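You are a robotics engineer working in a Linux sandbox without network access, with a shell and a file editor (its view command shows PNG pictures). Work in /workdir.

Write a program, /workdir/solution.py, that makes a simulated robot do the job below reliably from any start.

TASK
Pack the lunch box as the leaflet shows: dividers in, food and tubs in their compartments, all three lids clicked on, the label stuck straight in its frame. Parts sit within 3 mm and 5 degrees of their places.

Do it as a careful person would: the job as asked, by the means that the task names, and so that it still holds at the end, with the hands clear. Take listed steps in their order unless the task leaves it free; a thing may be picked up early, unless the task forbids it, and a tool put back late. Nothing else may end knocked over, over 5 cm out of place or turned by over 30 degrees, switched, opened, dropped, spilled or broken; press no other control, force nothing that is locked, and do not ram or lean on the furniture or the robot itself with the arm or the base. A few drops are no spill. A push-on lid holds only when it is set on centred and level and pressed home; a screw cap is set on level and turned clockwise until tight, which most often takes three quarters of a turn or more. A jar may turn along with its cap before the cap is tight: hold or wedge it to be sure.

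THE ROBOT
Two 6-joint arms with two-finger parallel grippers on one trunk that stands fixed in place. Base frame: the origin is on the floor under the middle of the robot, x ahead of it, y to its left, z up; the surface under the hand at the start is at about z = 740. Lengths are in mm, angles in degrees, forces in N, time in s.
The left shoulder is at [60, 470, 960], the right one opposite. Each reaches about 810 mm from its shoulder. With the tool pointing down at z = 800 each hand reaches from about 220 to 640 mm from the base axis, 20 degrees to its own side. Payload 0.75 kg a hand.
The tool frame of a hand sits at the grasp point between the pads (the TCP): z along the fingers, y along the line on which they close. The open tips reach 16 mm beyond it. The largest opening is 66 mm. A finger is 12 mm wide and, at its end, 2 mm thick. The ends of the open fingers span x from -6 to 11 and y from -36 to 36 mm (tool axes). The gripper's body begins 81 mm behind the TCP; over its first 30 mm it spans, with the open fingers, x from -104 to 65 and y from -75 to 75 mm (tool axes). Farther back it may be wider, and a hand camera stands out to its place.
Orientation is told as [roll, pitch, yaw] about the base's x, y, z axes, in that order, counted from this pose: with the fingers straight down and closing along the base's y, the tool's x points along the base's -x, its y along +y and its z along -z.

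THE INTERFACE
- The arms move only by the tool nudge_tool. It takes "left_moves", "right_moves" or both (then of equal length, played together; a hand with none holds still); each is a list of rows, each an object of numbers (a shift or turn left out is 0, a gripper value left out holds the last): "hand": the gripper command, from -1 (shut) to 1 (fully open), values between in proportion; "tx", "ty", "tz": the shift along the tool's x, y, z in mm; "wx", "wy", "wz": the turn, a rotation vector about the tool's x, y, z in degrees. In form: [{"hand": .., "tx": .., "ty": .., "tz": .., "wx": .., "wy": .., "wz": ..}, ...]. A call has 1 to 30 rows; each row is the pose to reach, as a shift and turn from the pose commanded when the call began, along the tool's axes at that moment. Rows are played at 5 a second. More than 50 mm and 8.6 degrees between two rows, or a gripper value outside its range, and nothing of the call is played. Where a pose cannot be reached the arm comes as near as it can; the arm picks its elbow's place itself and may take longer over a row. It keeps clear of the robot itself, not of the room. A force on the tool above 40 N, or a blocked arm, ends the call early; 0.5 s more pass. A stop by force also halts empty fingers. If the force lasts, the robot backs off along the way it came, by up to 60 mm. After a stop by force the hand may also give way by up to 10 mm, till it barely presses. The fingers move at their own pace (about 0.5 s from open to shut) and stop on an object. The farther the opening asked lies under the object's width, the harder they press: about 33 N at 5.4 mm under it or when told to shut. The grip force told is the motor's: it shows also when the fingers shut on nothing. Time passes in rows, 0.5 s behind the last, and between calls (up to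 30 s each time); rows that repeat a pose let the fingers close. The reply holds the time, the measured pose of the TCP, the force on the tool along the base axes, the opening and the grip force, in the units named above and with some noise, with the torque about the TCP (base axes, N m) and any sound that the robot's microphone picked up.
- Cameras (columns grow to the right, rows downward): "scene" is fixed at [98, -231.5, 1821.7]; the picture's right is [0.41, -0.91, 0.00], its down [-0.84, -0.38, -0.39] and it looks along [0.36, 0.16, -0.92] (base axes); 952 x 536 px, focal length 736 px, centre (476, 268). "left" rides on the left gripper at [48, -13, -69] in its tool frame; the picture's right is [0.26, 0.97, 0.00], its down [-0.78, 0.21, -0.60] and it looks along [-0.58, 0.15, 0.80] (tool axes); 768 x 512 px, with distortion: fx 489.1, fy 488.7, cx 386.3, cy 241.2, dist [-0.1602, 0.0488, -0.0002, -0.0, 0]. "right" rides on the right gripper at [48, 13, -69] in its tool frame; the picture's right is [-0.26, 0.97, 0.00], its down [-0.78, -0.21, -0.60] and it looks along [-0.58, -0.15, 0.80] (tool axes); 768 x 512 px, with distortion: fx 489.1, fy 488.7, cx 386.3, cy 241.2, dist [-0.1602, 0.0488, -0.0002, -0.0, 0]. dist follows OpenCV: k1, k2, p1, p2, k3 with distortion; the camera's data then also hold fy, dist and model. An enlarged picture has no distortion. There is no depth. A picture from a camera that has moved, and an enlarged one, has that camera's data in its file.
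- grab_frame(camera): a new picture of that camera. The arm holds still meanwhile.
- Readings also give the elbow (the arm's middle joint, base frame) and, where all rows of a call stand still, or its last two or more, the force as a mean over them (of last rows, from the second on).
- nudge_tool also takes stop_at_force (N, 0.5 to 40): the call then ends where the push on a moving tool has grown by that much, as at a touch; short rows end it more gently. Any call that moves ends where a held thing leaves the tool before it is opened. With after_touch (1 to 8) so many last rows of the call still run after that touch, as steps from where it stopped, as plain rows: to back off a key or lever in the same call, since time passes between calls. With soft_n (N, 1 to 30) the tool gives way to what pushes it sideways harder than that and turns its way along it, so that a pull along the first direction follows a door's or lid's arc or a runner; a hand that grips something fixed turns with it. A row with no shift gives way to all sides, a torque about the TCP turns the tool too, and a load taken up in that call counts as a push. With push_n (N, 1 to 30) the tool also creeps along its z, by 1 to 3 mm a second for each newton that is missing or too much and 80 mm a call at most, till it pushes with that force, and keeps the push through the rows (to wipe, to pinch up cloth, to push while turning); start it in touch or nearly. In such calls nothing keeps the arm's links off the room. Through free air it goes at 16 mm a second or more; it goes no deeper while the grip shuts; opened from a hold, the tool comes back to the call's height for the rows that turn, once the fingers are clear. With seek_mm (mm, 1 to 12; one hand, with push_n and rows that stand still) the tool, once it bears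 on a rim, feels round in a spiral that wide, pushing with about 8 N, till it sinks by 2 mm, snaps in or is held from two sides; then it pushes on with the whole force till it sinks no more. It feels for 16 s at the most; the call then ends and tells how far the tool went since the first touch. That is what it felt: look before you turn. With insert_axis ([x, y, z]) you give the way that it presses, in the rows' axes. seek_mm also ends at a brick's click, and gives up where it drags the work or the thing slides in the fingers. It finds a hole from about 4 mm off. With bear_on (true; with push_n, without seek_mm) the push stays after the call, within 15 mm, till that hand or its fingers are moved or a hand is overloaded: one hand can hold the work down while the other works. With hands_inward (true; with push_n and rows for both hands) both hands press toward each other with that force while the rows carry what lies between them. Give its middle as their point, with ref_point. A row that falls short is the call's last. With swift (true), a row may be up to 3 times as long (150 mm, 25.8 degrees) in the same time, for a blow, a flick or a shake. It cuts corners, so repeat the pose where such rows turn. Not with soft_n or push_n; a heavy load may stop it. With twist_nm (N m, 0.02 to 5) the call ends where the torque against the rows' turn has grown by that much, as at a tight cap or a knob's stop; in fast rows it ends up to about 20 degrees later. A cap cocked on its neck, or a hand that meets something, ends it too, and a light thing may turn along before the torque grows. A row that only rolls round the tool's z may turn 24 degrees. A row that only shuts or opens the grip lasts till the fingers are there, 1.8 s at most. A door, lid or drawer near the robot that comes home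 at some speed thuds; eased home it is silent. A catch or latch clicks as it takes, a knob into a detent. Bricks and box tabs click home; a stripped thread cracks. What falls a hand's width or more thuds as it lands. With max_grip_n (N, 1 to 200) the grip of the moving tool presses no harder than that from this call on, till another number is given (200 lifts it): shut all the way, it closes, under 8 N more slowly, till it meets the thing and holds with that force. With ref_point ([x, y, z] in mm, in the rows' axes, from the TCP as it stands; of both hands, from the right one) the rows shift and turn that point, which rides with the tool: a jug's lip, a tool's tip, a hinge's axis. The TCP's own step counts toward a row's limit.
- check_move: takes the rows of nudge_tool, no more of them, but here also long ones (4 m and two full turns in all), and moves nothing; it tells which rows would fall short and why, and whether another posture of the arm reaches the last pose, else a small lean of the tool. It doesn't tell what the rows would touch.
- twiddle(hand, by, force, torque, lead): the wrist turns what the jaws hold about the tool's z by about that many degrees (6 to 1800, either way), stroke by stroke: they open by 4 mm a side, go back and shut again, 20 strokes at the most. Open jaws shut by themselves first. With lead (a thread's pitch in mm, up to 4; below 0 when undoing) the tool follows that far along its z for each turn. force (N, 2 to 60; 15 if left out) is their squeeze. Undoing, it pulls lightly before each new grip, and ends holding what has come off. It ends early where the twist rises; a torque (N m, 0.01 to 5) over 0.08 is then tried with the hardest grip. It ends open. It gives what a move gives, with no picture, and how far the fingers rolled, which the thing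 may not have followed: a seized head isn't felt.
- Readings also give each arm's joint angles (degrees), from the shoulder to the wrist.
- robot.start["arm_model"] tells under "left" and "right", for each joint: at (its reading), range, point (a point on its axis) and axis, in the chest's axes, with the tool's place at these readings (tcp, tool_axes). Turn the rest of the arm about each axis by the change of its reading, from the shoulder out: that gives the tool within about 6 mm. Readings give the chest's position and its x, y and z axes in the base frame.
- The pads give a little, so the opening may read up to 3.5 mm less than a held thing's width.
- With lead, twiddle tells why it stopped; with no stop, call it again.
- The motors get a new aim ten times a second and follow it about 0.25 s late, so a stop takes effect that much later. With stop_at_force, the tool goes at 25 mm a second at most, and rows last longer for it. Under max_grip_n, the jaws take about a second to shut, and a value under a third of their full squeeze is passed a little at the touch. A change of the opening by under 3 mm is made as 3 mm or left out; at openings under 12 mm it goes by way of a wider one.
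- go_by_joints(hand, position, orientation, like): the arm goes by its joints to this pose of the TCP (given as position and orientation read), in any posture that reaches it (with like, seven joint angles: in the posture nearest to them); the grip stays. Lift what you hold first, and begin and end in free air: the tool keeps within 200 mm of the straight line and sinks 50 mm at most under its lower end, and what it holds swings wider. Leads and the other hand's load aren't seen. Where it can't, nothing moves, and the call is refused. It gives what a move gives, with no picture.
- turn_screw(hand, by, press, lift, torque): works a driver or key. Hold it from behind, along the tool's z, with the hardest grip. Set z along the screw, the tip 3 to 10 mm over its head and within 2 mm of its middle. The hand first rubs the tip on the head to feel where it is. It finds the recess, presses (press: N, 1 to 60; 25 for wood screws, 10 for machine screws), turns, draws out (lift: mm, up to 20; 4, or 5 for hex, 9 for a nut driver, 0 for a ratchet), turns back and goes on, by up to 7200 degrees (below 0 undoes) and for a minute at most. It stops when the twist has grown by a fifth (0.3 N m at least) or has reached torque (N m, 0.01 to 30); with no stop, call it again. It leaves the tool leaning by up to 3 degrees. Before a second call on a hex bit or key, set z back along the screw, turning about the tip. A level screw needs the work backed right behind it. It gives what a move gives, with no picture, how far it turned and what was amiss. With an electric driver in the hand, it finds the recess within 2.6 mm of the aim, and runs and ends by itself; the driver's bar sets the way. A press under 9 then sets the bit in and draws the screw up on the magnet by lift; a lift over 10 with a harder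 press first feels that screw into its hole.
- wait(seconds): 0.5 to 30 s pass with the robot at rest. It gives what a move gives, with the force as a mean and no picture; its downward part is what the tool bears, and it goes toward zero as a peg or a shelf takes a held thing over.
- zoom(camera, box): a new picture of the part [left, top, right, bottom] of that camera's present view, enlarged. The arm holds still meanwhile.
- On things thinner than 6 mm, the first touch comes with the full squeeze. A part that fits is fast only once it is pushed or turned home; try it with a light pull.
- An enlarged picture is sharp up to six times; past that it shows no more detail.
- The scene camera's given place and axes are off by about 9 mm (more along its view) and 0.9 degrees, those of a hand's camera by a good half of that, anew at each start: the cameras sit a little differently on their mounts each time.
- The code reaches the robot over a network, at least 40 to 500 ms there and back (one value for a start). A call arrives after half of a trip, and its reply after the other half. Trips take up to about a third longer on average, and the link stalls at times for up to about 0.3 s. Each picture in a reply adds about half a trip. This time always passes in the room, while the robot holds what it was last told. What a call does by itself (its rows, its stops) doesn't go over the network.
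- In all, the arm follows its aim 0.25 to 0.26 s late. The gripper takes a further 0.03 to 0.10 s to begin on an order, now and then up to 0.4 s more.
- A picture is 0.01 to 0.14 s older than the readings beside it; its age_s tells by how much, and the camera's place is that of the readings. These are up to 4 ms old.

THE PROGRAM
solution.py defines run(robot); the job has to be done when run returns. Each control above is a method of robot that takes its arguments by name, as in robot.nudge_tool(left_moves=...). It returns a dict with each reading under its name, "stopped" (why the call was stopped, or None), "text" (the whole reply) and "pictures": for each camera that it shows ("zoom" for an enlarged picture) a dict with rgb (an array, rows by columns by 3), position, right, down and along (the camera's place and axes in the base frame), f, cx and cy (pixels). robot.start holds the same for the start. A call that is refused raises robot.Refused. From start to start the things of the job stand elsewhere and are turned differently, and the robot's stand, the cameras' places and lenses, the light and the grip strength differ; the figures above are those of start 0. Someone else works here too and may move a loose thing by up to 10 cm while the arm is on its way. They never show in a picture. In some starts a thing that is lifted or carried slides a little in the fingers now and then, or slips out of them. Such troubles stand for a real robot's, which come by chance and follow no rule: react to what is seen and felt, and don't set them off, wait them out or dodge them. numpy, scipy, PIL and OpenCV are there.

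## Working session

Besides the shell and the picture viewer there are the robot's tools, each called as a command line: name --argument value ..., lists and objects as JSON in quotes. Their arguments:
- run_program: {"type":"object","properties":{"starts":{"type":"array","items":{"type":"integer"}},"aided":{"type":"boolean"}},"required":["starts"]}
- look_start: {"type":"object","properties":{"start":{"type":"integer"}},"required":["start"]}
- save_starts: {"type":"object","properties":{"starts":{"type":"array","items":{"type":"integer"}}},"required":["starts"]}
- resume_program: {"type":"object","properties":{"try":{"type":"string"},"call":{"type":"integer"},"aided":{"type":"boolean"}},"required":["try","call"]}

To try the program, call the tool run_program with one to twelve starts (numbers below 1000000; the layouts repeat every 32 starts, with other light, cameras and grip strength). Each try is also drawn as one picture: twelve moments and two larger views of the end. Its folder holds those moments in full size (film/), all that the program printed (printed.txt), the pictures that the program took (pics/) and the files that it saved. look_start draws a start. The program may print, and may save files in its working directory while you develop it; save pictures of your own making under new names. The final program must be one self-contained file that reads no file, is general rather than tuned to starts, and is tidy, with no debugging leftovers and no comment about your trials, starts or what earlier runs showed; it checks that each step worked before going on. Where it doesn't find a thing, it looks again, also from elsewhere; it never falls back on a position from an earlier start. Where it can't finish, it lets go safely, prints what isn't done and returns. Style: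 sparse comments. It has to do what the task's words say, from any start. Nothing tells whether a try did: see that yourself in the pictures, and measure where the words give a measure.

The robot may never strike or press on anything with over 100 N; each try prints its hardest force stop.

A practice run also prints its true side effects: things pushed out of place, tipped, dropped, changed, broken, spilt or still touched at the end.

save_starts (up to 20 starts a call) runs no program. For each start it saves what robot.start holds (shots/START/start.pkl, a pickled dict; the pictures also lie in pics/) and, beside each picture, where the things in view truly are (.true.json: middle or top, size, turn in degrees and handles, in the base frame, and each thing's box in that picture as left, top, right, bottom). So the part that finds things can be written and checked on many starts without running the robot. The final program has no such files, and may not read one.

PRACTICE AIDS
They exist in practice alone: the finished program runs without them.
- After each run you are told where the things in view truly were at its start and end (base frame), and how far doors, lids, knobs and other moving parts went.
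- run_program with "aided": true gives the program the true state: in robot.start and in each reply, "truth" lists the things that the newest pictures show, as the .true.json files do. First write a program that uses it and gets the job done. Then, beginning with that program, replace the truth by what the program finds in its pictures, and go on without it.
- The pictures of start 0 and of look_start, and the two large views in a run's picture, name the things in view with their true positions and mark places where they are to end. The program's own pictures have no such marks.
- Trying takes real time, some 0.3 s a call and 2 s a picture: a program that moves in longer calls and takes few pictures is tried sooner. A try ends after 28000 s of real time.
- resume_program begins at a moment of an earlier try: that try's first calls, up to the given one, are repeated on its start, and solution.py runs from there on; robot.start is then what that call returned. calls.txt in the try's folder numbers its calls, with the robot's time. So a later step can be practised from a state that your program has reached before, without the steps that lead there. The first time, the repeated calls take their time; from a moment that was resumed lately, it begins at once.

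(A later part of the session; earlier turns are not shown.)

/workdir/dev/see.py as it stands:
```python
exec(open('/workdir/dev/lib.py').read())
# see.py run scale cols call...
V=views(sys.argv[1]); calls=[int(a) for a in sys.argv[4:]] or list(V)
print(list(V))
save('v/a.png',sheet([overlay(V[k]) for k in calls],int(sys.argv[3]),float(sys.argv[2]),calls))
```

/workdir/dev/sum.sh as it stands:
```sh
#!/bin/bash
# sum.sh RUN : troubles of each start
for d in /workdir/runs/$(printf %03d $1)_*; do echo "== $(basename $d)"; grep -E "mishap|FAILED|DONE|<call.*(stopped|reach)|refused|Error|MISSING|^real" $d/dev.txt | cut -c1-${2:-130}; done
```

run_program --starts '[40,66,67,69,70,71,73,76,78,79,80,81]' --aided true

```text
start 40: the program ran to its end; ended at 1448 s after 854 calls; force stops 0; side effects: none; picture: runs/055_start40/film.png
truly, at the start (base frame, mm): cream lunch box middle [366.0, -174.0, 765.0], turned -8.0 degrees; long divider middle [602.0, -125.0, 766.0], turned -90.0 degrees; short divider middle [532.0, -125.0, 766.0], turned -90.0 degrees; short divider middle [567.0, -125.0, 766.0], turned -90.0 degrees; small croquette middle [350.0, 251.0, 759.0], turned -89.0 degrees; glazed rib middle [351.0, 151.0, 758.0], turned -89.0 degrees; rice roll slice middle [352.0, 56.0, 755.0], turned -89.0 degrees; rice roll slice middle [276.0, 55.0, 755.0], turned -89.0 degrees; chicken bite middle [272.0, 254.0, 758.0], turned -89.0 degrees; chicken bite middle [272.0, 187.0, 758.0], turned -89.0 degrees; chicken bite middle [273.0, 120.0, 758.0], turned -89.0 degrees; radish tub middle [476.0, 39.0, 755.0], turned 63.0 degrees; sauce tub middle [579.0, 38.0, 755.0], turned 1.0 degrees; lunch box label middle [486.0, -458.0, 815.0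], turned -79.0 degrees; round tub lid middle [733.0, 214.0, 745.0], turned -175.0 degrees; round tub lid middle [599.0, 274.0, 745.0], turned 104.0 degrees
truly, at the end (base frame, mm): cream lunch box middle [357.0, -174.0, 765.0], turned -11.0 degrees; long divider middle [357.0, -174.0, 764.0], turned -11.0 degrees; short divider middle [397.0, -182.0, 764.0], turned -101.0 degrees; short divider middle [317.0, -166.0, 764.0], turned -101.0 degrees; small croquette middle [286.0, -116.0, 759.0], turned -11.0 degrees; glazed rib middle [364.0, -133.0, 758.0], turned -11.0 degrees; rice roll slice middle [273.0, -183.0, 755.0], turned -100.0 degrees; rice roll slice middle [266.0, -221.0, 755.0], turned -101.0 degrees; chicken bite middle [467.0, -133.0, 758.0], turned 169.0 degrees; chicken bite middle [429.0, -126.0, 758.0], turned 170.0 degrees; chicken bite middle [439.0, -165.0, 758.0], turned -114.0 degrees; radish tub middle [349.0, -216.0, 759.0], turned 23.0 degrees; sauce tub middle [427.0, -231.0, 759.0], turned -84.0 degrees; lunch box label middle [362.0, -169.0, 793.0], turned -10.0 degrees; round tub lid middle [427.0, -231.0, 773.0], turned 128.0 degrees; round tub lid middle [349.0, -216.0, 773.0], turned 32.0 degrees

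start 66: the program ran to its end; ended at 1381 s after 774 calls; force stops 0; side effects: none; picture: runs/055_start66/film.png
truly, at the start (base frame, mm): cream lunch box middle [348.0, -179.0, 765.0], turned -86.0 degrees; long divider middle [564.0, -134.0, 766.0], turned -89.0 degrees; short divider middle [494.0, -136.0, 766.0], turned -89.0 degrees; short divider middle [529.0, -135.0, 766.0], turned -89.0 degrees; small croquette middle [323.0, 278.0, 759.0], turned -85.0 degrees; glazed rib middle [332.0, 178.0, 758.0], turned -85.0 degrees; rice roll slice middle [340.0, 83.0, 755.0], turned -85.0 degrees; rice roll slice middle [264.0, 77.0, 755.0], turned -85.0 degrees; chicken bite middle [245.0, 276.0, 758.0], turned -85.0 degrees; chicken bite middle [251.0, 209.0, 758.0], turned -85.0 degrees; chicken bite middle [256.0, 142.0, 758.0], turned -85.0 degrees; radish tub middle [486.0, 235.0, 755.0], turned 91.0 degrees; sauce tub middle [589.0, 235.0, 755.0], turned -17.0 degrees; lunch box label middle [482.0, -386.0, 815.0], turned -101.0 degrees; round tub lid middle [452.0, 28.0, 745.0], turned -165.0 degrees; round tub lid middle [547.0, 131.0, 745.0], turned 150.0 degrees
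truly, at the end (base frame, mm): cream lunch box middle [349.0, -171.0, 765.0], turned -85.0 degrees; long divider middle [349.0, -171.0, 764.0], turned -85.0 degrees; short divider middle [353.0, -211.0, 764.0], turned -175.0 degrees; short divider middle [346.0, -131.0, 764.0], turned -175.0 degrees; small croquette middle [385.0, -87.0, 759.0], turned -85.0 degrees; glazed rib middle [392.0, -168.0, 758.0], turned -85.0 degrees; rice roll slice middle [319.0, -93.0, 755.0], turned -140.0 degrees; rice roll slice middle [279.0, -96.0, 755.0], turned -110.0 degrees; chicken bite middle [415.0, -226.0, 758.0], turned -110.0 degrees; chicken bite middle [382.0, -248.0, 758.0], turned -155.0 degrees; chicken bite middle [419.0, -265.0, 758.0], turned -94.0 degrees; radish tub middle [307.0, -175.0, 759.0], turned 36.0 degrees; sauce tub middle [314.0, -255.0, 759.0], turned -73.0 degrees; lunch box label middle [348.0, -173.0, 793.0], turned -85.0 degrees; round tub lid middle [307.0, -175.0, 773.0], turned -178.0 degrees; round tub lid middle [314.0, -255.0, 773.0], turned 95.0 degrees

start 67: the program ran to its end; ended at 1533 s after 877 calls; force stops 0; side effects: none; picture: runs/055_start67/film.png
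truly, at the start (base frame, mm): cream lunch box middle [380.0, -140.0, 765.0], turned -99.0 degrees; long divider middle [607.0, -226.0, 766.0], turned -88.0 degrees; short divider middle [537.0, -228.0, 766.0], turned -88.0 degrees; short divider middle [572.0, -227.0, 766.0], turned -88.0 degrees; small croquette middle [359.0, 273.0, 759.0], turned -92.0 degrees; glazed rib middle [357.0, 174.0, 758.0], turned -92.0 degrees; rice roll slice middle [353.0, 78.0, 755.0], turned -92.0 degrees; rice roll slice middle [277.0, 81.0, 755.0], turned -92.0 degrees; chicken bite middle [282.0, 280.0, 758.0], turned -92.0 degrees; chicken bite middle [280.0, 213.0, 758.0], turned -92.0 degrees; chicken bite middle [278.0, 146.0, 758.0], turned -92.0 degrees; radish tub middle [505.0, 194.0, 755.0], turned -68.0 degrees; sauce tub middle [561.0, 46.0, 755.0], turned 173.0 degrees; lunch box label middle [540.0, -425.0, 815.0], turned -112.0 degrees; round tub lid middle [528.0, 312.0, 745.0], turned -113.0 degrees; round tub lid middle [672.0, 137.0, 745.0], turned -16.0 degrees
truly, at the end (base frame, mm): cream lunch box middle [374.0, -135.0, 765.0], turned -100.0 degrees; long divider middle [373.0, -135.0, 764.0], turned -100.0 degrees; short divider middle [366.0, -175.0, 764.0], turned -10.0 degrees; short divider middle [381.0, -95.0, 764.0], turned -10.0 degrees; small croquette middle [430.0, -64.0, 759.0], turned -100.0 degrees; glazed rib middle [416.0, -141.0, 758.0], turned -99.0 degrees; rice roll slice middle [364.0, -53.0, 755.0], turned -88.0 degrees; rice roll slice middle [324.0, -45.0, 755.0], turned -87.0 degrees; chicken bite middle [423.0, -205.0, 758.0], turned 152.0 degrees; chicken bite middle [384.0, -217.0, 758.0], turned -119.0 degrees;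 chicken bite middle [416.0, -243.0, 758.0], turned -25.0 degrees; radish tub middle [332.0, -128.0, 759.0], turned -154.0 degrees; sauce tub middle [316.0, -205.0, 759.0], turned 72.0 degrees; lunch box label middle [374.0, -135.0, 793.0], turned -100.0 degrees; round tub lid middle [316.0, -205.0, 773.0], turned 146.0 degrees; round tub lid middle [332.0, -128.0, 773.0], turned -85.0 degrees

start 69: the program ran to its end; ended at 1524 s after 762 calls; force stops 0; side effects: none; picture: runs/055_start69/film.png
truly, at the start (base frame, mm): cream lunch box middle [299.0, -238.0, 765.0], turned -85.0 degrees; long divider middle [514.0, -206.0, 766.0], turned -102.0 degrees; short divider middle [446.0, -192.0, 766.0], turned -102.0 degrees; short divider middle [480.0, -199.0, 766.0], turned -102.0 degrees; small croquette middle [339.0, 209.0, 759.0], turned -84.0 degrees; glazed rib middle [349.0, 109.0, 758.0], turned -84.0 degrees; rice roll slice middle [358.0, 14.0, 755.0], turned -84.0 degrees; rice roll slice middle [282.0, 7.0, 755.0], turned -84.0 degrees; chicken bite middle [261.0, 205.0, 758.0], turned -84.0 degrees; chicken bite middle [267.0, 139.0, 758.0], turned -84.0 degrees; chicken bite middle [274.0, 72.0, 758.0], turned -84.0 degrees; radish tub middle [622.0, 123.0, 755.0], turned 12.0 degrees; sauce tub middle [474.0, 216.0, 755.0], turned -62.0 degrees; lunch box label middle [508.0, -510.0, 815.0], turned -89.0 degrees; round tub lid middle [488.0, 2.0, 745.0], turned -18.0 degrees; round tub lid middle [518.0, 116.0, 745.0], turned -173.0 degrees
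truly, at the end (base frame, mm): cream lunch box middle [311.0, -230.0, 765.0], turned -84.0 degrees; long divider middle [310.0, -230.0, 764.0], turned -84.0 degrees; short divider middle [315.0, -270.0, 764.0], turned -174.0 degrees; short divider middle [306.0, -190.0, 764.0], turned -174.0 degrees; small croquette middle [345.0, -146.0, 759.0], turned -83.0 degrees; glazed rib middle [353.0, -225.0, 758.0], turned -83.0 degrees; rice roll slice middle [279.0, -153.0, 755.0], turned -75.0 degrees; rice roll slice middle [240.0, -157.0, 755.0], turned -57.0 degrees; chicken bite middle [344.0, -308.0, 758.0], turned -79.0 degrees; chicken bite middle [377.0, -284.0, 758.0], turned -136.0 degrees; chicken bite middle [382.0, -324.0, 758.0], turned -138.0 degrees; radish tub middle [268.0, -235.0, 759.0], turned -23.0 degrees; sauce tub middle [277.0, -315.0, 759.0], turned -114.0 degrees; lunch box label middle [312.0, -231.0, 793.0], turned -84.0 degrees; round tub lid middle [268.0, -235.0, 773.0], turned 49.0 degrees; round tub lid middle [277.0, -315.0, 773.0], turned 135.0 degrees

start 70: the program ran to its end; ended at 1581 s after 869 calls; force stops 0; side effects: none; picture: runs/055_start70/film.png
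truly, at the start (base frame, mm): cream lunch box middle [335.0, -204.0, 765.0], turned 92.0 degrees; long divider middle [559.0, -287.0, 766.0], turned -92.0 degrees; short divider middle [489.0, -284.0, 766.0], turned -92.0 degrees; short divider middle [524.0, -285.0, 766.0], turned -92.0 degrees; small croquette middle [359.0, 223.0, 759.0], turned -90.0 degrees; glazed rib middle [359.0, 124.0, 758.0], turned -90.0 degrees; rice roll slice middle [358.0, 28.0, 755.0], turned -90.0 degrees; rice roll slice middle [282.0, 29.0, 755.0], turned -90.0 degrees; chicken bite middle [281.0, 228.0, 758.0], turned -90.0 degrees; chicken bite middle [281.0, 161.0, 758.0], turned -90.0 degrees; chicken bite middle [281.0, 94.0, 758.0], turned -90.0 degrees; radish tub middle [652.0, 77.0, 755.0], turned 30.0 degrees; sauce tub middle [536.0, 20.0, 755.0], turned -64.0 degrees; lunch box label middle [467.0, -554.0, 815.0], turned -95.0 degrees; round tub lid middle [494.0, 148.0, 745.0], turned -21.0 degrees; round tub lid middle [586.0, 206.0, 745.0], turned 152.0 degrees
truly, at the end (base frame, mm): cream lunch box middle [334.0, -201.0, 765.0], turned 93.0 degrees; long divider middle [334.0, -201.0, 764.0], turned -87.0 degrees; short divider middle [337.0, -242.0, 764.0], turned -177.0 degrees; short divider middle [332.0, -160.0, 764.0], turned -177.0 degrees; small croquette middle [371.0, -120.0, 759.0], turned 94.0 degrees; glazed rib middle [376.0, -198.0, 758.0], turned -86.0 degrees; rice roll slice middle [307.0, -122.0, 755.0], turned -78.0 degrees; rice roll slice middle [265.0, -125.0, 755.0], turned -99.0 degrees; chicken bite middle [401.0, -295.0, 758.0], turned -132.0 degrees; chicken bite middle [364.0, -280.0, 758.0], turned -146.0 degrees; chicken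 bite middle [397.0, -258.0, 758.0], turned -132.0 degrees; radish tub middle [291.0, -203.0, 759.0], turned -87.0 degrees; sauce tub middle [296.0, -283.0, 759.0], turned -107.0 degrees; lunch box label middle [334.0, -201.0, 793.0], turned -86.0 degrees; round tub lid middle [291.0, -203.0, 773.0], turned -62.0 degrees; round tub lid middle [296.0, -283.0, 773.0], turned 94.0 degrees

start 71: the program ran to its end; ended at 1767 s after 971 calls; force stops 1, the hardest at 41 N; side effects: none; picture: runs/055_start71/film.png
truly, at the start (base frame, mm): cream lunch box middle [362.0, -84.0, 765.0], turned -103.0 degrees; long divider middle [627.0, -139.0, 766.0], turned -77.0 degrees; short divider middle [559.0, -155.0, 766.0], turned -77.0 degrees; short divider middle [593.0, -147.0, 766.0], turned -77.0 degrees; small croquette middle [349.0, 328.0, 759.0], turned -90.0 degrees; glazed rib middle [350.0, 228.0, 758.0], turned -90.0 degrees; rice roll slice middle [350.0, 133.0, 755.0], turned -90.0 degrees; rice roll slice middle [274.0, 132.0, 755.0], turned -90.0 degrees; chicken bite middle [271.0, 332.0, 758.0], turned -90.0 degrees; chicken bite middle [271.0, 265.0, 758.0], turned -90.0 degrees; chicken bite middle [272.0, 198.0, 758.0], turned -90.0 degrees; radish tub middle [543.0, 24.0, 755.0], turned 165.0 degrees; sauce tub middle [470.0, 97.0, 755.0], turned 90.0 degrees; lunch box label middle [596.0, -443.0, 815.0], turned -76.0 degrees; round tub lid middle [610.0, 113.0, 745.0], turned 3.0 degrees; round tub lid middle [680.0, 217.0, 745.0], turned 85.0 degrees
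truly, at the end (base frame, mm): cream lunch box middle [358.0, -76.0, 765.0], turned -105.0 degrees; long divider middle [358.0, -76.0, 764.0], turned -105.0 degrees; short divider middle [348.0, -115.0, 764.0], turned -15.0 degrees; short divider middle [368.0, -38.0, 764.0], turned -15.0 degrees; small croquette middle [419.0, -9.0, 759.0], turned -104.0 degrees; glazed rib middle [399.0, -86.0, 758.0], turned -105.0 degrees; rice roll slice middle [354.0, 8.0, 755.0], turned -102.0 degrees; rice roll slice middle [316.0, 19.0, 755.0], turned -92.0 degrees; chicken bite middle [361.0, -160.0, 758.0], turned -132.0 degrees; chicken bite middle [392.0, -187.0, 758.0], turned -42.0 degrees; chicken bite middle [401.0, -149.0, 758.0], turned -13.0 degrees; radish tub middle [315.0, -66.0, 759.0], turned 149.0 degrees; sauce tub middle [296.0, -143.0, 759.0], turned 30.0 degrees; lunch box label middle [360.0, -78.0, 793.0], turned -105.0 degrees; round tub lid middle [296.0, -143.0, 773.0], turned 0.0 degrees; round tub lid middle [315.0, -66.0, 773.0], turned 13.0 degrees

start 73: the program ran to its end; ended at 1426 s after 710 calls; force stops 0; side effects: none; picture: runs/055_start73/film.png
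truly, at the start (base frame, mm): cream lunch box middle [376.0, -109.0, 765.0], turned 82.0 degrees; long divider middle [612.0, -193.0, 766.0], turned -82.0 degrees; short divider middle [543.0, -202.0, 766.0], turned -82.0 degrees; short divider middle [577.0, -198.0, 766.0], turned -82.0 degrees; small croquette middle [389.0, 313.0, 759.0], turned -98.0 degrees; glazed rib middle [376.0, 214.0, 758.0], turned -98.0 degrees; rice roll slice middle [363.0, 119.0, 755.0], turned -98.0 degrees; rice roll slice middle [287.0, 129.0, 755.0], turned -98.0 degrees; chicken bite middle [312.0, 327.0, 758.0], turned -98.0 degrees; chicken bite middle [303.0, 261.0, 758.0], turned -98.0 degrees; chicken bite middle [294.0, 194.0, 758.0], turned -98.0 degrees; radish tub middle [542.0, 83.0, 755.0], turned 137.0 degrees; sauce tub middle [555.0, 187.0, 755.0], turned -140.0 degrees; lunch box label middle [554.0, -478.0, 815.0], turned -62.0 degrees; round tub lid middle [567.0, 301.0, 745.0], turned -81.0 degrees; round tub lid middle [658.0, 198.0, 745.0], turned 54.0 degrees
truly, at the end (base frame, mm): cream lunch box middle [371.0, -104.0, 765.0], turned 81.0 degrees; long divider middle [371.0, -104.0, 764.0], turned -99.0 degrees; short divider middle [364.0, -144.0, 764.0], turned -9.0 degrees; short divider middle [378.0, -64.0, 764.0], turned -9.0 degrees; small croquette middle [427.0, -32.0, 759.0], turned -99.0 degrees; glazed rib middle [414.0, -111.0, 758.0], turned -99.0 degrees; rice roll slice middle [360.0, -22.0, 755.0], turned -107.0 degrees; rice roll slice middle [321.0, -15.0, 755.0], turned -108.0 degrees; chicken bite middle [421.0, -173.0, 758.0], turned 177.0 degrees; chicken bite middle [383.0, -187.0, 758.0], turned -136.0 degrees; chicken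 bite middle [417.0, -211.0, 758.0], turned -28.0 degrees; radish tub middle [328.0, -97.0, 759.0], turned -6.0 degrees; sauce tub middle [316.0, -176.0, 759.0], turned 151.0 degrees; lunch box label middle [372.0, -105.0, 793.0], turned -99.0 degrees; round tub lid middle [316.0, -176.0, 773.0], turned 179.0 degrees; round tub lid middle [328.0, -97.0, 773.0], turned 15.0 degrees

start 76: the program ran to its end; ended at 209 s after 74 calls; force stops 0; side effects: none; picture: runs/055_start76/film.png
truly, at the start (base frame, mm): cream lunch box middle [342.0, -215.0, 765.0], turned -88.0 degrees; long divider middle [560.0, -216.0, 766.0], turned -87.0 degrees; short divider middle [490.0, -219.0, 766.0], turned -87.0 degrees; short divider middle [525.0, -218.0, 766.0], turned -87.0 degrees; small croquette middle [323.0, 202.0, 759.0], turned -94.0 degrees; glazed rib middle [316.0, 102.0, 758.0], turned -94.0 degrees; rice roll slice middle [308.0, 7.0, 755.0], turned -94.0 degrees; rice roll slice middle [233.0, 13.0, 755.0], turned -94.0 degrees; chicken bite middle [246.0, 212.0, 758.0], turned -94.0 degrees; chicken bite middle [241.0, 145.0, 758.0], turned -94.0 degrees; chicken bite middle [236.0, 79.0, 758.0], turned -94.0 degrees; radish tub middle [448.0, -43.0, 755.0], turned -2.0 degrees; sauce tub middle [530.0, -6.0, 755.0], turned 124.0 degrees; lunch box label middle [450.0, -484.0, 815.0], turned -121.0 degrees; round tub lid middle [551.0, 160.0, 745.0], turned -109.0 degrees; round tub lid middle [455.0, 97.0, 745.0], turned 156.0 degrees
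truly, at the end (base frame, mm): cream lunch box middle [342.0, -215.0, 765.0], turned -88.0 degrees; long divider middle [560.0, -216.0, 766.0], turned -87.0 degrees; short divider middle [490.0, -219.0, 766.0], turned -87.0 degrees; short divider middle [525.0, -218.0, 766.0], turned -87.0 degrees; small croquette middle [323.0, 202.0, 759.0], turned -94.0 degrees; glazed rib middle [316.0, 102.0, 758.0], turned -94.0 degrees; rice roll slice middle [308.0, 7.0, 755.0], turned -94.0 degrees; rice roll slice middle [233.0, 13.0, 755.0], turned -94.0 degrees; chicken bite middle [246.0, 212.0, 758.0], turned -94.0 degrees; chicken bite middle [241.0, 145.0, 758.0], turned -94.0 degrees; chicken bite middle [236.0, 79.0, 758.0], turned -94.0 degrees; radish tub middle [448.0, -43.0, 755.0], turned -2.0 degrees; sauce tub middle [530.0, -6.0, 755.0], turned 124.0 degrees; lunch box label middle [450.0, -484.0, 815.0], turned -121.0 degrees; round tub lid middle [551.0, 160.0, 745.0], turned -109.0 degrees; round tub lid middle [455.0, 97.0, 745.0], turned 156.0 degrees

start 78: the program ran to its end; ended at 1485 s after 863 calls; force stops 0; side effects: none; picture: runs/055_start78/film.png
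truly, at the start (base frame, mm): cream lunch box middle [418.0, -158.0, 765.0], turned -4.0 degrees; long divider middle [667.0, -200.0, 766.0], turned -89.0 degrees; short divider middle [597.0, -201.0, 766.0], turned -89.0 degrees; short divider middle [632.0, -200.0, 766.0], turned -89.0 degrees; small croquette middle [400.0, 307.0, 759.0], turned -90.0 degrees; glazed rib middle [400.0, 208.0, 758.0], turned -90.0 degrees; rice roll slice middle [399.0, 112.0, 755.0], turned -90.0 degrees; rice roll slice middle [323.0, 113.0, 755.0], turned -90.0 degrees; chicken bite middle [322.0, 312.0, 758.0], turned -90.0 degrees; chicken bite middle [322.0, 245.0, 758.0], turned -90.0 degrees; chicken bite middle [322.0, 178.0, 758.0], turned -90.0 degrees; radish tub middle [530.0, 116.0, 755.0], turned -122.0 degrees; sauce tub middle [526.0, 212.0, 755.0], turned -103.0 degrees; lunch box label middle [606.0, -472.0, 815.0], turned -56.0 degrees; round tub lid middle [477.0, -8.0, 745.0], turned 10.0 degrees; round tub lid middle [696.0, 220.0, 745.0], turned 168.0 degrees
truly, at the end (base frame, mm): cream lunch box middle [412.0, -155.0, 765.0], turned -6.0 degrees; long divider middle [412.0, -154.0, 764.0], turned -6.0 degrees; short divider middle [451.0, -159.0, 764.0], turned -96.0 degrees; short divider middle [371.0, -150.0, 764.0], turned -96.0 degrees; small croquette middle [337.0, -103.0, 759.0], turned -6.0 degrees; glazed rib middle [417.0, -112.0, 758.0], turned -6.0 degrees; rice roll slice middle [330.0, -169.0, 755.0], turned -110.0 degrees; rice roll slice middle [326.0, -209.0, 755.0], turned -110.0 degrees; chicken bite middle [480.0, -100.0, 758.0], turned -156.0 degrees; chicken bite middle [494.0, -137.0, 758.0], turned -130.0 degrees;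 chicken bite middle [518.0, -104.0, 758.0], turned -112.0 degrees; radish tub middle [407.0, -197.0, 759.0], turned -160.0 degrees; sauce tub middle [487.0, -206.0, 759.0], turned -153.0 degrees; lunch box label middle [412.0, -155.0, 793.0], turned -6.0 degrees; round tub lid middle [407.0, -197.0, 773.0], turned 2.0 degrees; round tub lid middle [487.0, -206.0, 773.0], turned 116.0 degrees

start 79: the program ran to its end; ended at 1604 s after 833 calls; force stops 14, the hardest at 54 N; side effects: none; picture: runs/055_start79/film.png
truly, at the start (base frame, mm): cream lunch box middle [357.0, -255.0, 765.0], turned -91.0 degrees; long divider middle [606.0, -163.0, 766.0], turned -91.0 degrees; short divider middle [536.0, -162.0, 766.0], turned -91.0 degrees; short divider middle [571.0, -162.0, 766.0], turned -91.0 degrees; small croquette middle [356.0, 163.0, 759.0], turned -94.0 degrees; glazed rib middle [350.0, 63.0, 758.0], turned -94.0 degrees; rice roll slice middle [343.0, -32.0, 755.0], turned -94.0 degrees; rice roll slice middle [268.0, -27.0, 755.0], turned -94.0 degrees; chicken bite middle [279.0, 172.0, 758.0], turned -94.0 degrees; chicken bite middle [274.0, 105.0, 758.0], turned -94.0 degrees; chicken bite middle [270.0, 38.0, 758.0], turned -94.0 degrees; radish tub middle [547.0, 33.0, 755.0], turned 60.0 degrees; sauce tub middle [580.0, 139.0, 755.0], turned 75.0 degrees; lunch box label middle [531.0, -526.0, 815.0], turned -59.0 degrees; round tub lid middle [510.0, 233.0, 745.0], turned -168.0 degrees; round tub lid middle [486.0, 123.0, 745.0], turned 178.0 degrees
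truly, at the end (base frame, mm): cream lunch box middle [360.0, -250.0, 765.0], turned -89.0 degrees; long divider middle [360.0, -250.0, 764.0], turned -89.0 degrees; short divider middle [361.0, -290.0, 764.0], turned -179.0 degrees; short divider middle [360.0, -210.0, 764.0], turned 1.0 degrees; small croquette middle [401.0, -170.0, 759.0], turned -88.0 degrees; glazed rib middle [403.0, -249.0, 758.0], turned -88.0 degrees; rice roll slice middle [336.0, -171.0, 755.0], turned -114.0 degrees; rice roll slice middle [296.0, -173.0, 755.0], turned -108.0 degrees; chicken bite middle [422.0, -350.0, 758.0], turned -105.0 degrees; chicken bite middle [422.0, -309.0, 758.0], turned -154.0 degrees; chicken bite middle [386.0, -331.0, 758.0], turned -138.0 degrees; radish tub middle [317.0, -250.0, 759.0], turned 30.0 degrees; sauce tub middle [319.0, -332.0, 759.0], turned 16.0 degrees; lunch box label middle [531.0, -526.0, 815.0], turned -59.0 degrees; round tub lid middle [319.0, -332.0, 773.0], turned 133.0 degrees; round tub lid middle [317.0, -250.0, 773.0], turned 134.0 degrees

start 80: the program ran to its end; ended at 1321 s after 767 calls; force stops 0; side effects: none; picture: runs/055_start80/film.png
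truly, at the start (base frame, mm): cream lunch box middle [359.0, -168.0, 765.0], turned 175.0 degrees; long divider middle [632.0, -84.0, 766.0], turned -92.0 degrees; short divider middle [562.0, -81.0, 766.0], turned -92.0 degrees; short divider middle [597.0, -82.0, 766.0], turned -92.0 degrees; small croquette middle [341.0, 278.0, 759.0], turned -87.0 degrees; glazed rib middle [347.0, 178.0, 758.0], turned -87.0 degrees; rice roll slice middle [352.0, 83.0, 755.0], turned -87.0 degrees; rice roll slice middle [277.0, 78.0, 755.0], turned -87.0 degrees; chicken bite middle [263.0, 277.0, 758.0], turned -87.0 degrees; chicken bite middle [267.0, 210.0, 758.0], turned -87.0 degrees; chicken bite middle [271.0, 143.0, 758.0], turned -87.0 degrees; radish tub middle [356.0, -21.0, 755.0], turned -17.0 degrees; sauce tub middle [460.0, 300.0, 755.0], turned 90.0 degrees; lunch box label middle [498.0, -438.0, 815.0], turned -95.0 degrees; round tub lid middle [553.0, 88.0, 745.0], turned -64.0 degrees; round tub lid middle [541.0, 199.0, 745.0], turned -107.0 degrees
truly, at the end (base frame, mm): cream lunch box middle [358.0, -160.0, 765.0], turned 176.0 degrees; long divider middle [358.0, -160.0, 764.0], turned -4.0 degrees; short divider middle [399.0, -163.0, 764.0], turned -94.0 degrees; short divider middle [318.0, -157.0, 764.0], turned -94.0 degrees; small croquette middle [281.0, -112.0, 759.0], turned -3.0 degrees; glazed rib middle [359.0, -117.0, 758.0], turned -5.0 degrees; rice roll slice middle [278.0, -178.0, 755.0], turned -91.0 degrees; rice roll slice middle [274.0, -218.0, 755.0], turned -105.0 degrees; chicken bite middle [462.0, -105.0, 758.0], turned -92.0 degrees; chicken bite middle [440.0, -139.0, 758.0], turned -123.0 degrees; chicken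 bite middle [423.0, -102.0, 758.0], turned -90.0 degrees; radish tub middle [354.0, -204.0, 759.0], turned -37.0 degrees; sauce tub middle [434.0, -208.0, 759.0], turned 41.0 degrees; lunch box label middle [358.0, -161.0, 794.0], turned -4.0 degrees; round tub lid middle [354.0, -204.0, 773.0], turned -114.0 degrees; round tub lid middle [434.0, -208.0, 773.0], turned -156.0 degrees

start 81: the program ran to its end; ended at 1429 s after 803 calls; force stops 0; side effects: none; picture: runs/055_start81/film.png
truly, at the start (base frame, mm): cream lunch box middle [382.0, -129.0, 765.0], turned -91.0 degrees; long divider middle [598.0, -148.0, 766.0], turned -81.0 degrees; short divider middle [529.0, -158.0, 766.0], turned -81.0 degrees; short divider middle [563.0, -153.0, 766.0], turned -81.0 degrees; small croquette middle [340.0, 263.0, 759.0], turned -87.0 degrees; glazed rib middle [345.0, 164.0, 758.0], turned -87.0 degrees; rice roll slice middle [350.0, 69.0, 755.0], turned -87.0 degrees; rice roll slice middle [274.0, 65.0, 755.0], turned -87.0 degrees; chicken bite middle [262.0, 264.0, 758.0], turned -87.0 degrees; chicken bite middle [266.0, 197.0, 758.0], turned -87.0 degrees; chicken bite middle [269.0, 130.0, 758.0], turned -87.0 degrees; radish tub middle [529.0, 55.0, 755.0], turned -131.0 degrees; sauce tub middle [459.0, 216.0, 755.0], turned 56.0 degrees; lunch box label middle [506.0, -368.0, 815.0], turned -100.0 degrees; round tub lid middle [621.0, 29.0, 745.0], turned -6.0 degrees; round tub lid middle [694.0, 167.0, 745.0], turned 11.0 degrees
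truly, at the end (base frame, mm): cream lunch box middle [372.0, -125.0, 765.0], turned -92.0 degrees; long divider middle [372.0, -125.0, 764.0], turned -92.0 degrees; short divider middle [371.0, -165.0, 764.0], turned -2.0 degrees; short divider middle [373.0, -85.0, 764.0], turned -2.0 degrees; small croquette middle [417.0, -46.0, 759.0], turned -92.0 degrees; glazed rib middle [415.0, -127.0, 758.0], turned -91.0 degrees; rice roll slice middle [351.0, -44.0, 755.0], turned -87.0 degrees; rice roll slice middle [311.0, -44.0, 755.0], turned -83.0 degrees; chicken bite middle [431.0, -187.0, 758.0], turned -148.0 degrees; chicken bite middle [395.0, -206.0, 758.0], turned -112.0 degrees; chicken bite middle [430.0, -226.0, 758.0], turned -117.0 degrees; radish tub middle [329.0, -125.0, 759.0], turned -165.0 degrees; sauce tub middle [325.0, -204.0, 759.0], turned 37.0 degrees; lunch box label middle [372.0, -126.0, 793.0], turned -92.0 degrees; round tub lid middle [325.0, -204.0, 773.0], turned -112.0 degrees; round tub lid middle [329.0, -125.0, 773.0], turned -95.0 degrees
```

```bash
cd /workdir; dev/sum.sh 55 | uniq -c | cut -c6- ; python3 dev/score.py 55; tail -20 runs/055_start76/dev.txt
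```

```text
 1 == 055_start40
 1 [109]    mishap the right hand met something on its way down
 1 [120]    mishap the right hand met something on its way down
 1 FAILED the label doesn't lie straight in its frame
 1 real 1781 s, cpu 156 s, sim 1447.7
 1 == 055_start66
 1    <refused> go_by_joints it found no way there; nothing moved {'hand': 'right', 'position': [352.44079742961844, -164.88903357556
 1 DONE
 1 real 1705 s, cpu 122 s, sim 1380.7
 1 == 055_start67
 1    <call 408 t=785.3> stopped in row 8 (left hand): the held thing left the tool; the commanded pose is now the measured one []
 2 [408]    mishap the left hand was stopped on its way
 1 DONE
 1 real 1904 s, cpu 164 s, sim 1532.4
 1 == 055_start69
 1 [171]    mishap the croquette isn't where it was
 1    <call 205 t=468.4> stopped in row 9 (left hand): the held thing left the tool; the commanded pose is now the measured one []
 2 [205]    mishap the left hand was stopped on its way
 1 [438]    mishap the fingers missed the rice roll
 1 [485]    mishap the fingers missed the radish tub
 1 DONE
 1 real 1914 s, cpu 251 s, sim 1523.4
 1 == 055_start70
 1 [260]    mishap the right hand met something on its way down
 1 DONE
 1 real 1868 s, cpu 168 s, sim 1580.6
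 1 == 055_start71
 1 [132]    mishap the short divider doesn't meet the wall
 1    <call 802 t=1476.2> stopped in row 3 (right hand): the force on the tool passed its limit at 41 N (the readings are from after 
 1 DONE
 1 real 2116 s, cpu 194 s, sim 1766.6
 1 == 055_start73
 1 [226]    mishap the rib isn't where it was
 1 DONE
 1 real 1776 s, cpu 162 s, sim 1425.2
 1 == 055_start76
 1 [63] radish tub MISSING
 1 FAILED the radish tub isn't to be found
 1 real 362 s, cpu 51 s, sim 209.1
 1 == 055_start78
 1 [211]    mishap the rib isn't where it was
 1 DONE
 1 real 1819 s, cpu 134 s, sim 1484.7
 1 == 055_start79
 1 [697]    mishap the big lid isn't where it was
 1 [704]    mishap the big lid isn't where it was
 1    <call 713 t=1367.9> stopped in row 9 (right hand): the force on the tool passed its limit at 47 N (the readings are from after 
 1 [713]    mishap the right hand met something on its way down
 1    <call 722 t=1385.6> stopped in row 8 (right hand): the force on the tool passed its limit at 48 N (the readings are from after 
 1 [722]    mishap the right hand met something on its way down
 1    <call 731 t=1403.3> stopped in row 8 (right hand): the force on the tool passed its limit at 52 N (the readings are from after 
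 1 [731]    mishap the right hand met something on its way down
 1    <call 740 t=1420.9> stopped in row 9 (right hand): the force on the tool passed its limit at 48 N (the readings are from after 
 1 [740]    mishap the right hand met something on its way down
 1    <call 749 t=1438.8> stopped in row 8 (right hand): the force on the tool passed its limit at 48 N (the readings are from after 
 1 [749]    mishap the right hand met something on its way down
 1    <call 758 t=1456.6> stopped in row 9 (right hand): the force on the tool passed its limit at 47 N (the readings are from after 
 1 [758]    mishap the right hand met something on its way down
 1    <call 767 t=1474.3> stopped in row 8 (right hand): the force on the tool passed its limit at 50 N (the readings are from after 
 1 [767]    mishap the right hand met something on its way down
 1    <call 776 t=1492.0> stopped in row 8 (right hand): the force on the tool passed its limit at 46 N (the readings are from after 
 1 [776]    mishap the right hand met something on its way down
 1    <call 785 t=1509.7> stopped in row 8 (right hand): the force on the tool passed its limit at 48 N (the readings are from after 
 1 [785]    mishap the right hand met something on its way down
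 1    <call 794 t=1527.3> stopped in row 8 (right hand): the force on the tool passed its limit at 51 N (the readings are from after 
 1 [794]    mishap the right hand met something on its way down
 1    <call 803 t=1544.9> stopped in row 9 (right hand): the force on the tool passed its limit at 49 N (the readings are from after 
 1 [803]    mishap the right hand met something on its way down
 1    <call 812 t=1562.5> stopped in row 8 (right hand): the force on the tool passed its limit at 46 N (the readings are from after 
 1 [812]    mishap the right hand met something on its way down
 1    <call 821 t=1580.3> stopped in row 8 (right hand): the force on the tool passed its limit at 48 N (the readings are from after 
 1 [821]    mishap the right hand met something on its way down
 1    <call 830 t=1597.8> stopped in row 8 (right hand): the force on the tool passed its limit at 54 N (the readings are from after 
 1 [830]    mishap the right hand met something on its way down
 1 FAILED the big lid isn't in its place
 1 real 1824 s, cpu 164 s, sim 1603.8
 1 == 055_start80
 1 DONE
 1 real 1680 s, cpu 135 s, sim 1321.0
 1 == 055_start81
 1 [421]    mishap the fingers missed the rice roll
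 1 DONE
 1 real 1827 s, cpu 163 s, sim 1428.6
055_start40 not done
055_start66 landings 1 15 ['label 2.2(1.9,-1.2) a0 t0 z793']
055_start67 landings 2 15 ['tub 2.2(-1.0,-2.0) a0 t0 z759', 'label 0.0(0.0,0.0) a0 t0 z793', 'lid 2.2(-1.0,-2.0) a0 t0 z773']
055_start69 landings 1 15 ['label 1.4(1.1,0.9) a0 t0 z793']
055_start70 landings 1 15 ['croquette 2.1(1.0,-1.8) a1 t0 z759', 'bite 2.7(-2.6,0.5) a0 t0 z758', 'label 0.0(0.0,0.0) a1 t0 z793']
055_start71 landings 1 15 ['slice 2.6(-0.1,-2.6) a0 t0 z755', 'slice 2.3(-0.9,-2.2) a0 t0 z755', 'label 2.8(1.4,2.4) a0 t0 z793']
055_start73 landings 1 15 ['label 1.4(0.8,1.1) a0 t0 z793']
055_start76 not done
055_start78 landings 2 15 ['label 0.0(0.0,0.0) a0 t0 z793']
055_start79 not done
055_start80 landings 1 15 ['rib 2.0(-2.0,-0.0) a-1 t0 z758', 'label 1.0(0.1,-1.0) a0 t3 z794']
055_start81 landings 1 15 ['label 1.0(1.0,0.0) a0 t0 z793']
[66]       traced short divider [ 490.05 -217.93  746.  ] -86.7 fit 0.96 vis 1.00 like 0.73 [([490.0, -219.0, 766.0], -87.0, 0)]
[66]       traced short divider [ 490.05 -217.93  746.  ] -86.7 fit 0.96 vis 1.00 like 0.73 [([490.0, -219.0, 766.0], -87.0, 0)]
FAILED the radish tub isn't to be found
Traceback (most recent call last):
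  File "solution.py", line 2521, in run
    c.pack(contents)
    ~~~~~~^^^^^^^^^^
  File "solution.py", line 2143, in pack
    self.fetch(thing)
    ~~~~~~~~~~^^^^^^^
  File "solution.py", line 2083, in fetch
    self.update(thing)
    ~~~~~~~~~~~^^^^^^^
  File "solution.py", line 1619, in update
    self.find(other)
    ~~~~~~~~~^^^^^^^
  File "solution.py", line 1607, in find
    raise Failed("the %s isn't to be found" % thing.kind.name)
<run_path>.Failed: the radish tub isn't to be found
real 362 s, cpu 51 s, sim 209.1
```

```bash
cd /workdir && grep -n -E "radish|sauce|box " runs/055_start76/dev.txt | cut -c1-200 | head -20; python3 dev/see.py 055_start76 0.6 3 | cut -c1-300
```

```text
5:[58] box [ 341.17 -213.45  740.  ] -88.05933710327322 [([342.0, -215.0, 765.0], -88.0, 0)] [array([1.13, 1.  , 0.87]), array([1.11, 0.99, 0.9 ])] [1.11 1.   0.9 ]
19:[61]       traced sauce tub [529.47  -4.43 740.  ] -0.0 fit 1.00 vis 1.00 like 0.96 [([530.0, -6.0, 755.0], 124.0, 0)]
24:[63] radish tub MISSING
32:FAILED the radish tub isn't to be found
48:<run_path>.Failed: the radish tub isn't to be found
[3, 4, 58, 59, 60, 61, 62, 63, 66, 67, 68, 71, 72]
```

View /workdir/v/a.png

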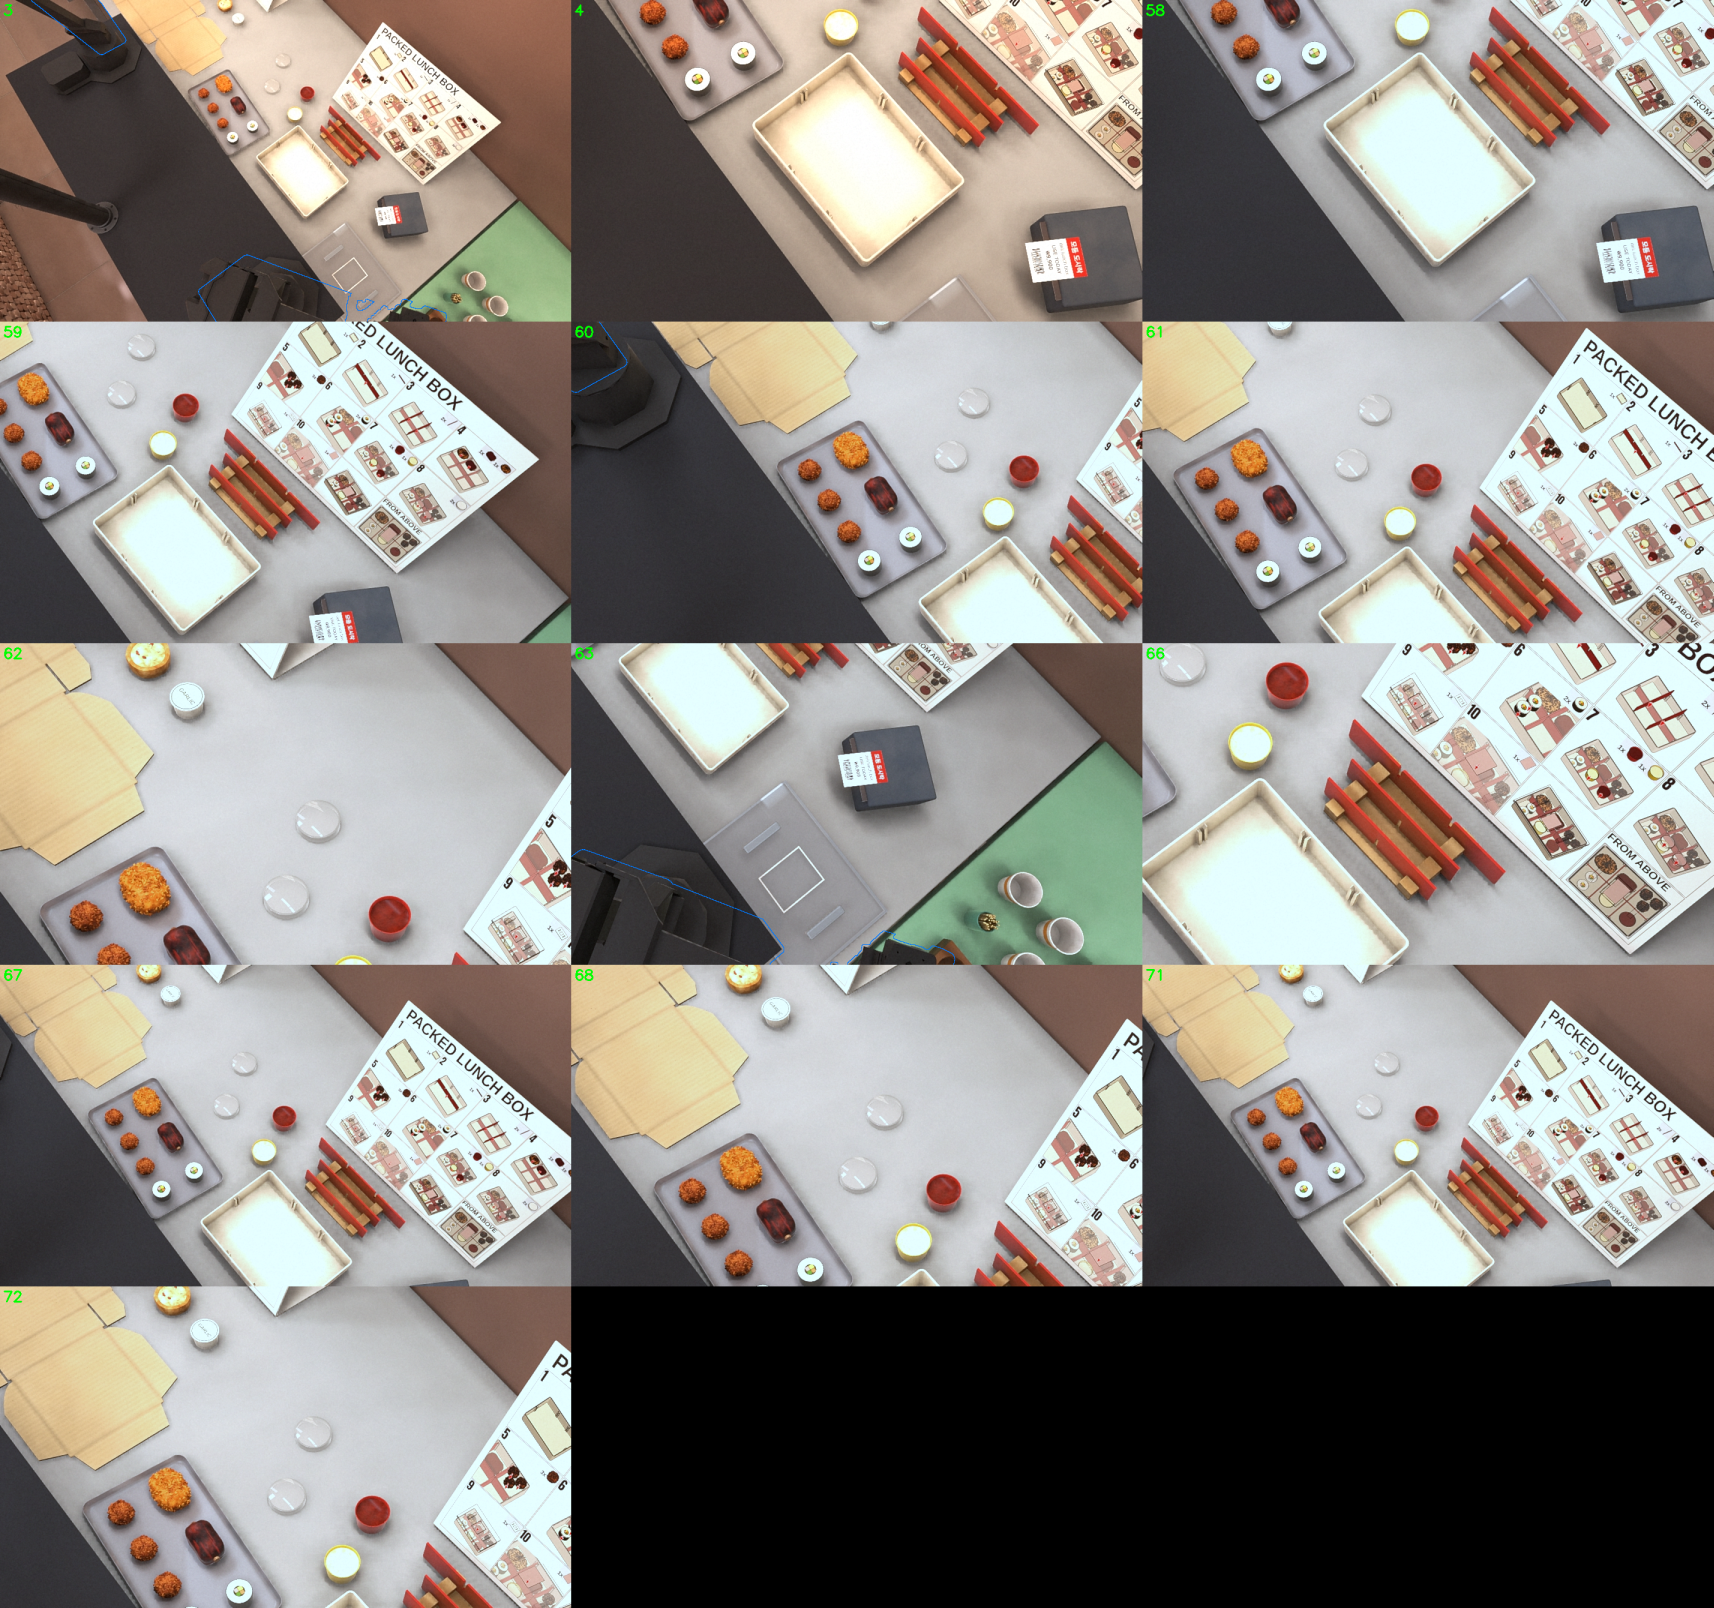

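save_starts --starts '[200,201,202,203,204,205,206,207,208,209,210,211,212,213,214,215,216,217,218,219]'

```text
shots/200: start.pkl, pics/000_scene.true.json, pics/000_right.true.json, pics/000_left.true.json
shots/201: start.pkl, pics/000_scene.true.json, pics/000_right.true.json, pics/000_left.true.json
shots/202: start.pkl, pics/000_scene.true.json, pics/000_right.true.json, pics/000_left.true.json
shots/203: start.pkl, pics/000_scene.true.json, pics/000_right.true.json, pics/000_left.true.json
shots/204: start.pkl, pics/000_scene.true.json, pics/000_right.true.json, pics/000_left.true.json
shots/205: start.pkl, pics/000_scene.true.json, pics/000_right.true.json, pics/000_left.true.json
shots/206: start.pkl, pics/000_scene.true.json, pics/000_right.true.json, pics/000_left.true.json
shots/207: start.pkl, pics/000_scene.true.json, pics/000_right.true.json, pics/000_left.true.json
shots/208: start.pkl, pics/000_scene.true.json, pics/000_right.true.json, pics/000_left.true.json
shots/209: start.pkl, pics/000_scene.true.json, pics/000_right.true.json, pics/000_left.true.json
shots/210: start.pkl, pics/000_scene.true.json, pics/000_right.true.json, pics/000_left.true.json
shots/211: start.pkl, pics/000_scene.true.json, pics/000_right.true.json, pics/000_left.true.json
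shots/212: start.pkl, pics/000_scene.true.json, pics/000_right.true.json, pics/000_left.true.json
shots/213: start.pkl, pics/000_scene.true.json, pics/000_right.true.json, pics/000_left.true.json
shots/214: start.pkl, pics/000_scene.true.json, pics/000_right.true.json, pics/000_left.true.json
shots/215: start.pkl, pics/000_scene.true.json, pics/000_right.true.json, pics/000_left.true.json
shots/216: start.pkl, pics/000_scene.true.json, pics/000_right.true.json, pics/000_left.true.json
shots/217: start.pkl, pics/000_scene.true.json, pics/000_right.true.json, pics/000_left.true.json
shots/218: start.pkl, pics/000_scene.true.json, pics/000_right.true.json, pics/000_left.true.json
shots/219: start.pkl, pics/000_scene.true.json, pics/000_right.true.json, pics/000_left.true.json
```

save_starts --starts '[220,221,222,223,224,225,226,227,228,229,230,231,232,233,234,235,236,237,238,239]'

```text
shots/220: start.pkl, pics/000_scene.true.json, pics/000_right.true.json, pics/000_left.true.json
shots/221: start.pkl, pics/000_scene.true.json, pics/000_right.true.json, pics/000_left.true.json
shots/222: start.pkl, pics/000_scene.true.json, pics/000_right.true.json, pics/000_left.true.json
shots/223: start.pkl, pics/000_scene.true.json, pics/000_right.true.json, pics/000_left.true.json
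shots/224: start.pkl, pics/000_scene.true.json, pics/000_right.true.json, pics/000_left.true.json
shots/225: start.pkl, pics/000_scene.true.json, pics/000_right.true.json, pics/000_left.true.json
shots/226: start.pkl, pics/000_scene.true.json, pics/000_right.true.json, pics/000_left.true.json
shots/227: start.pkl, pics/000_scene.true.json, pics/000_right.true.json, pics/000_left.true.json
shots/228: start.pkl, pics/000_scene.true.json, pics/000_right.true.json, pics/000_left.true.json
shots/229: start.pkl, pics/000_scene.true.json, pics/000_right.true.json, pics/000_left.true.json
shots/230: start.pkl, pics/000_scene.true.json, pics/000_right.true.json, pics/000_left.true.json
shots/231: start.pkl, pics/000_scene.true.json, pics/000_right.true.json, pics/000_left.true.json
shots/232: start.pkl, pics/000_scene.true.json, pics/000_right.true.json, pics/000_left.true.json
shots/233: start.pkl, pics/000_scene.true.json, pics/000_right.true.json, pics/000_left.true.json
shots/234: start.pkl, pics/000_scene.true.json, pics/000_right.true.json, pics/000_left.true.json
shots/235: start.pkl, pics/000_scene.true.json, pics/000_right.true.json, pics/000_left.true.json
shots/236: start.pkl, pics/000_scene.true.json, pics/000_right.true.json, pics/000_left.true.json
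shots/237: start.pkl, pics/000_scene.true.json, pics/000_right.true.json, pics/000_left.true.json
shots/238: start.pkl, pics/000_scene.true.json, pics/000_right.true.json, pics/000_left.true.json
shots/239: start.pkl, pics/000_scene.true.json, pics/000_right.true.json, pics/000_left.true.json
```

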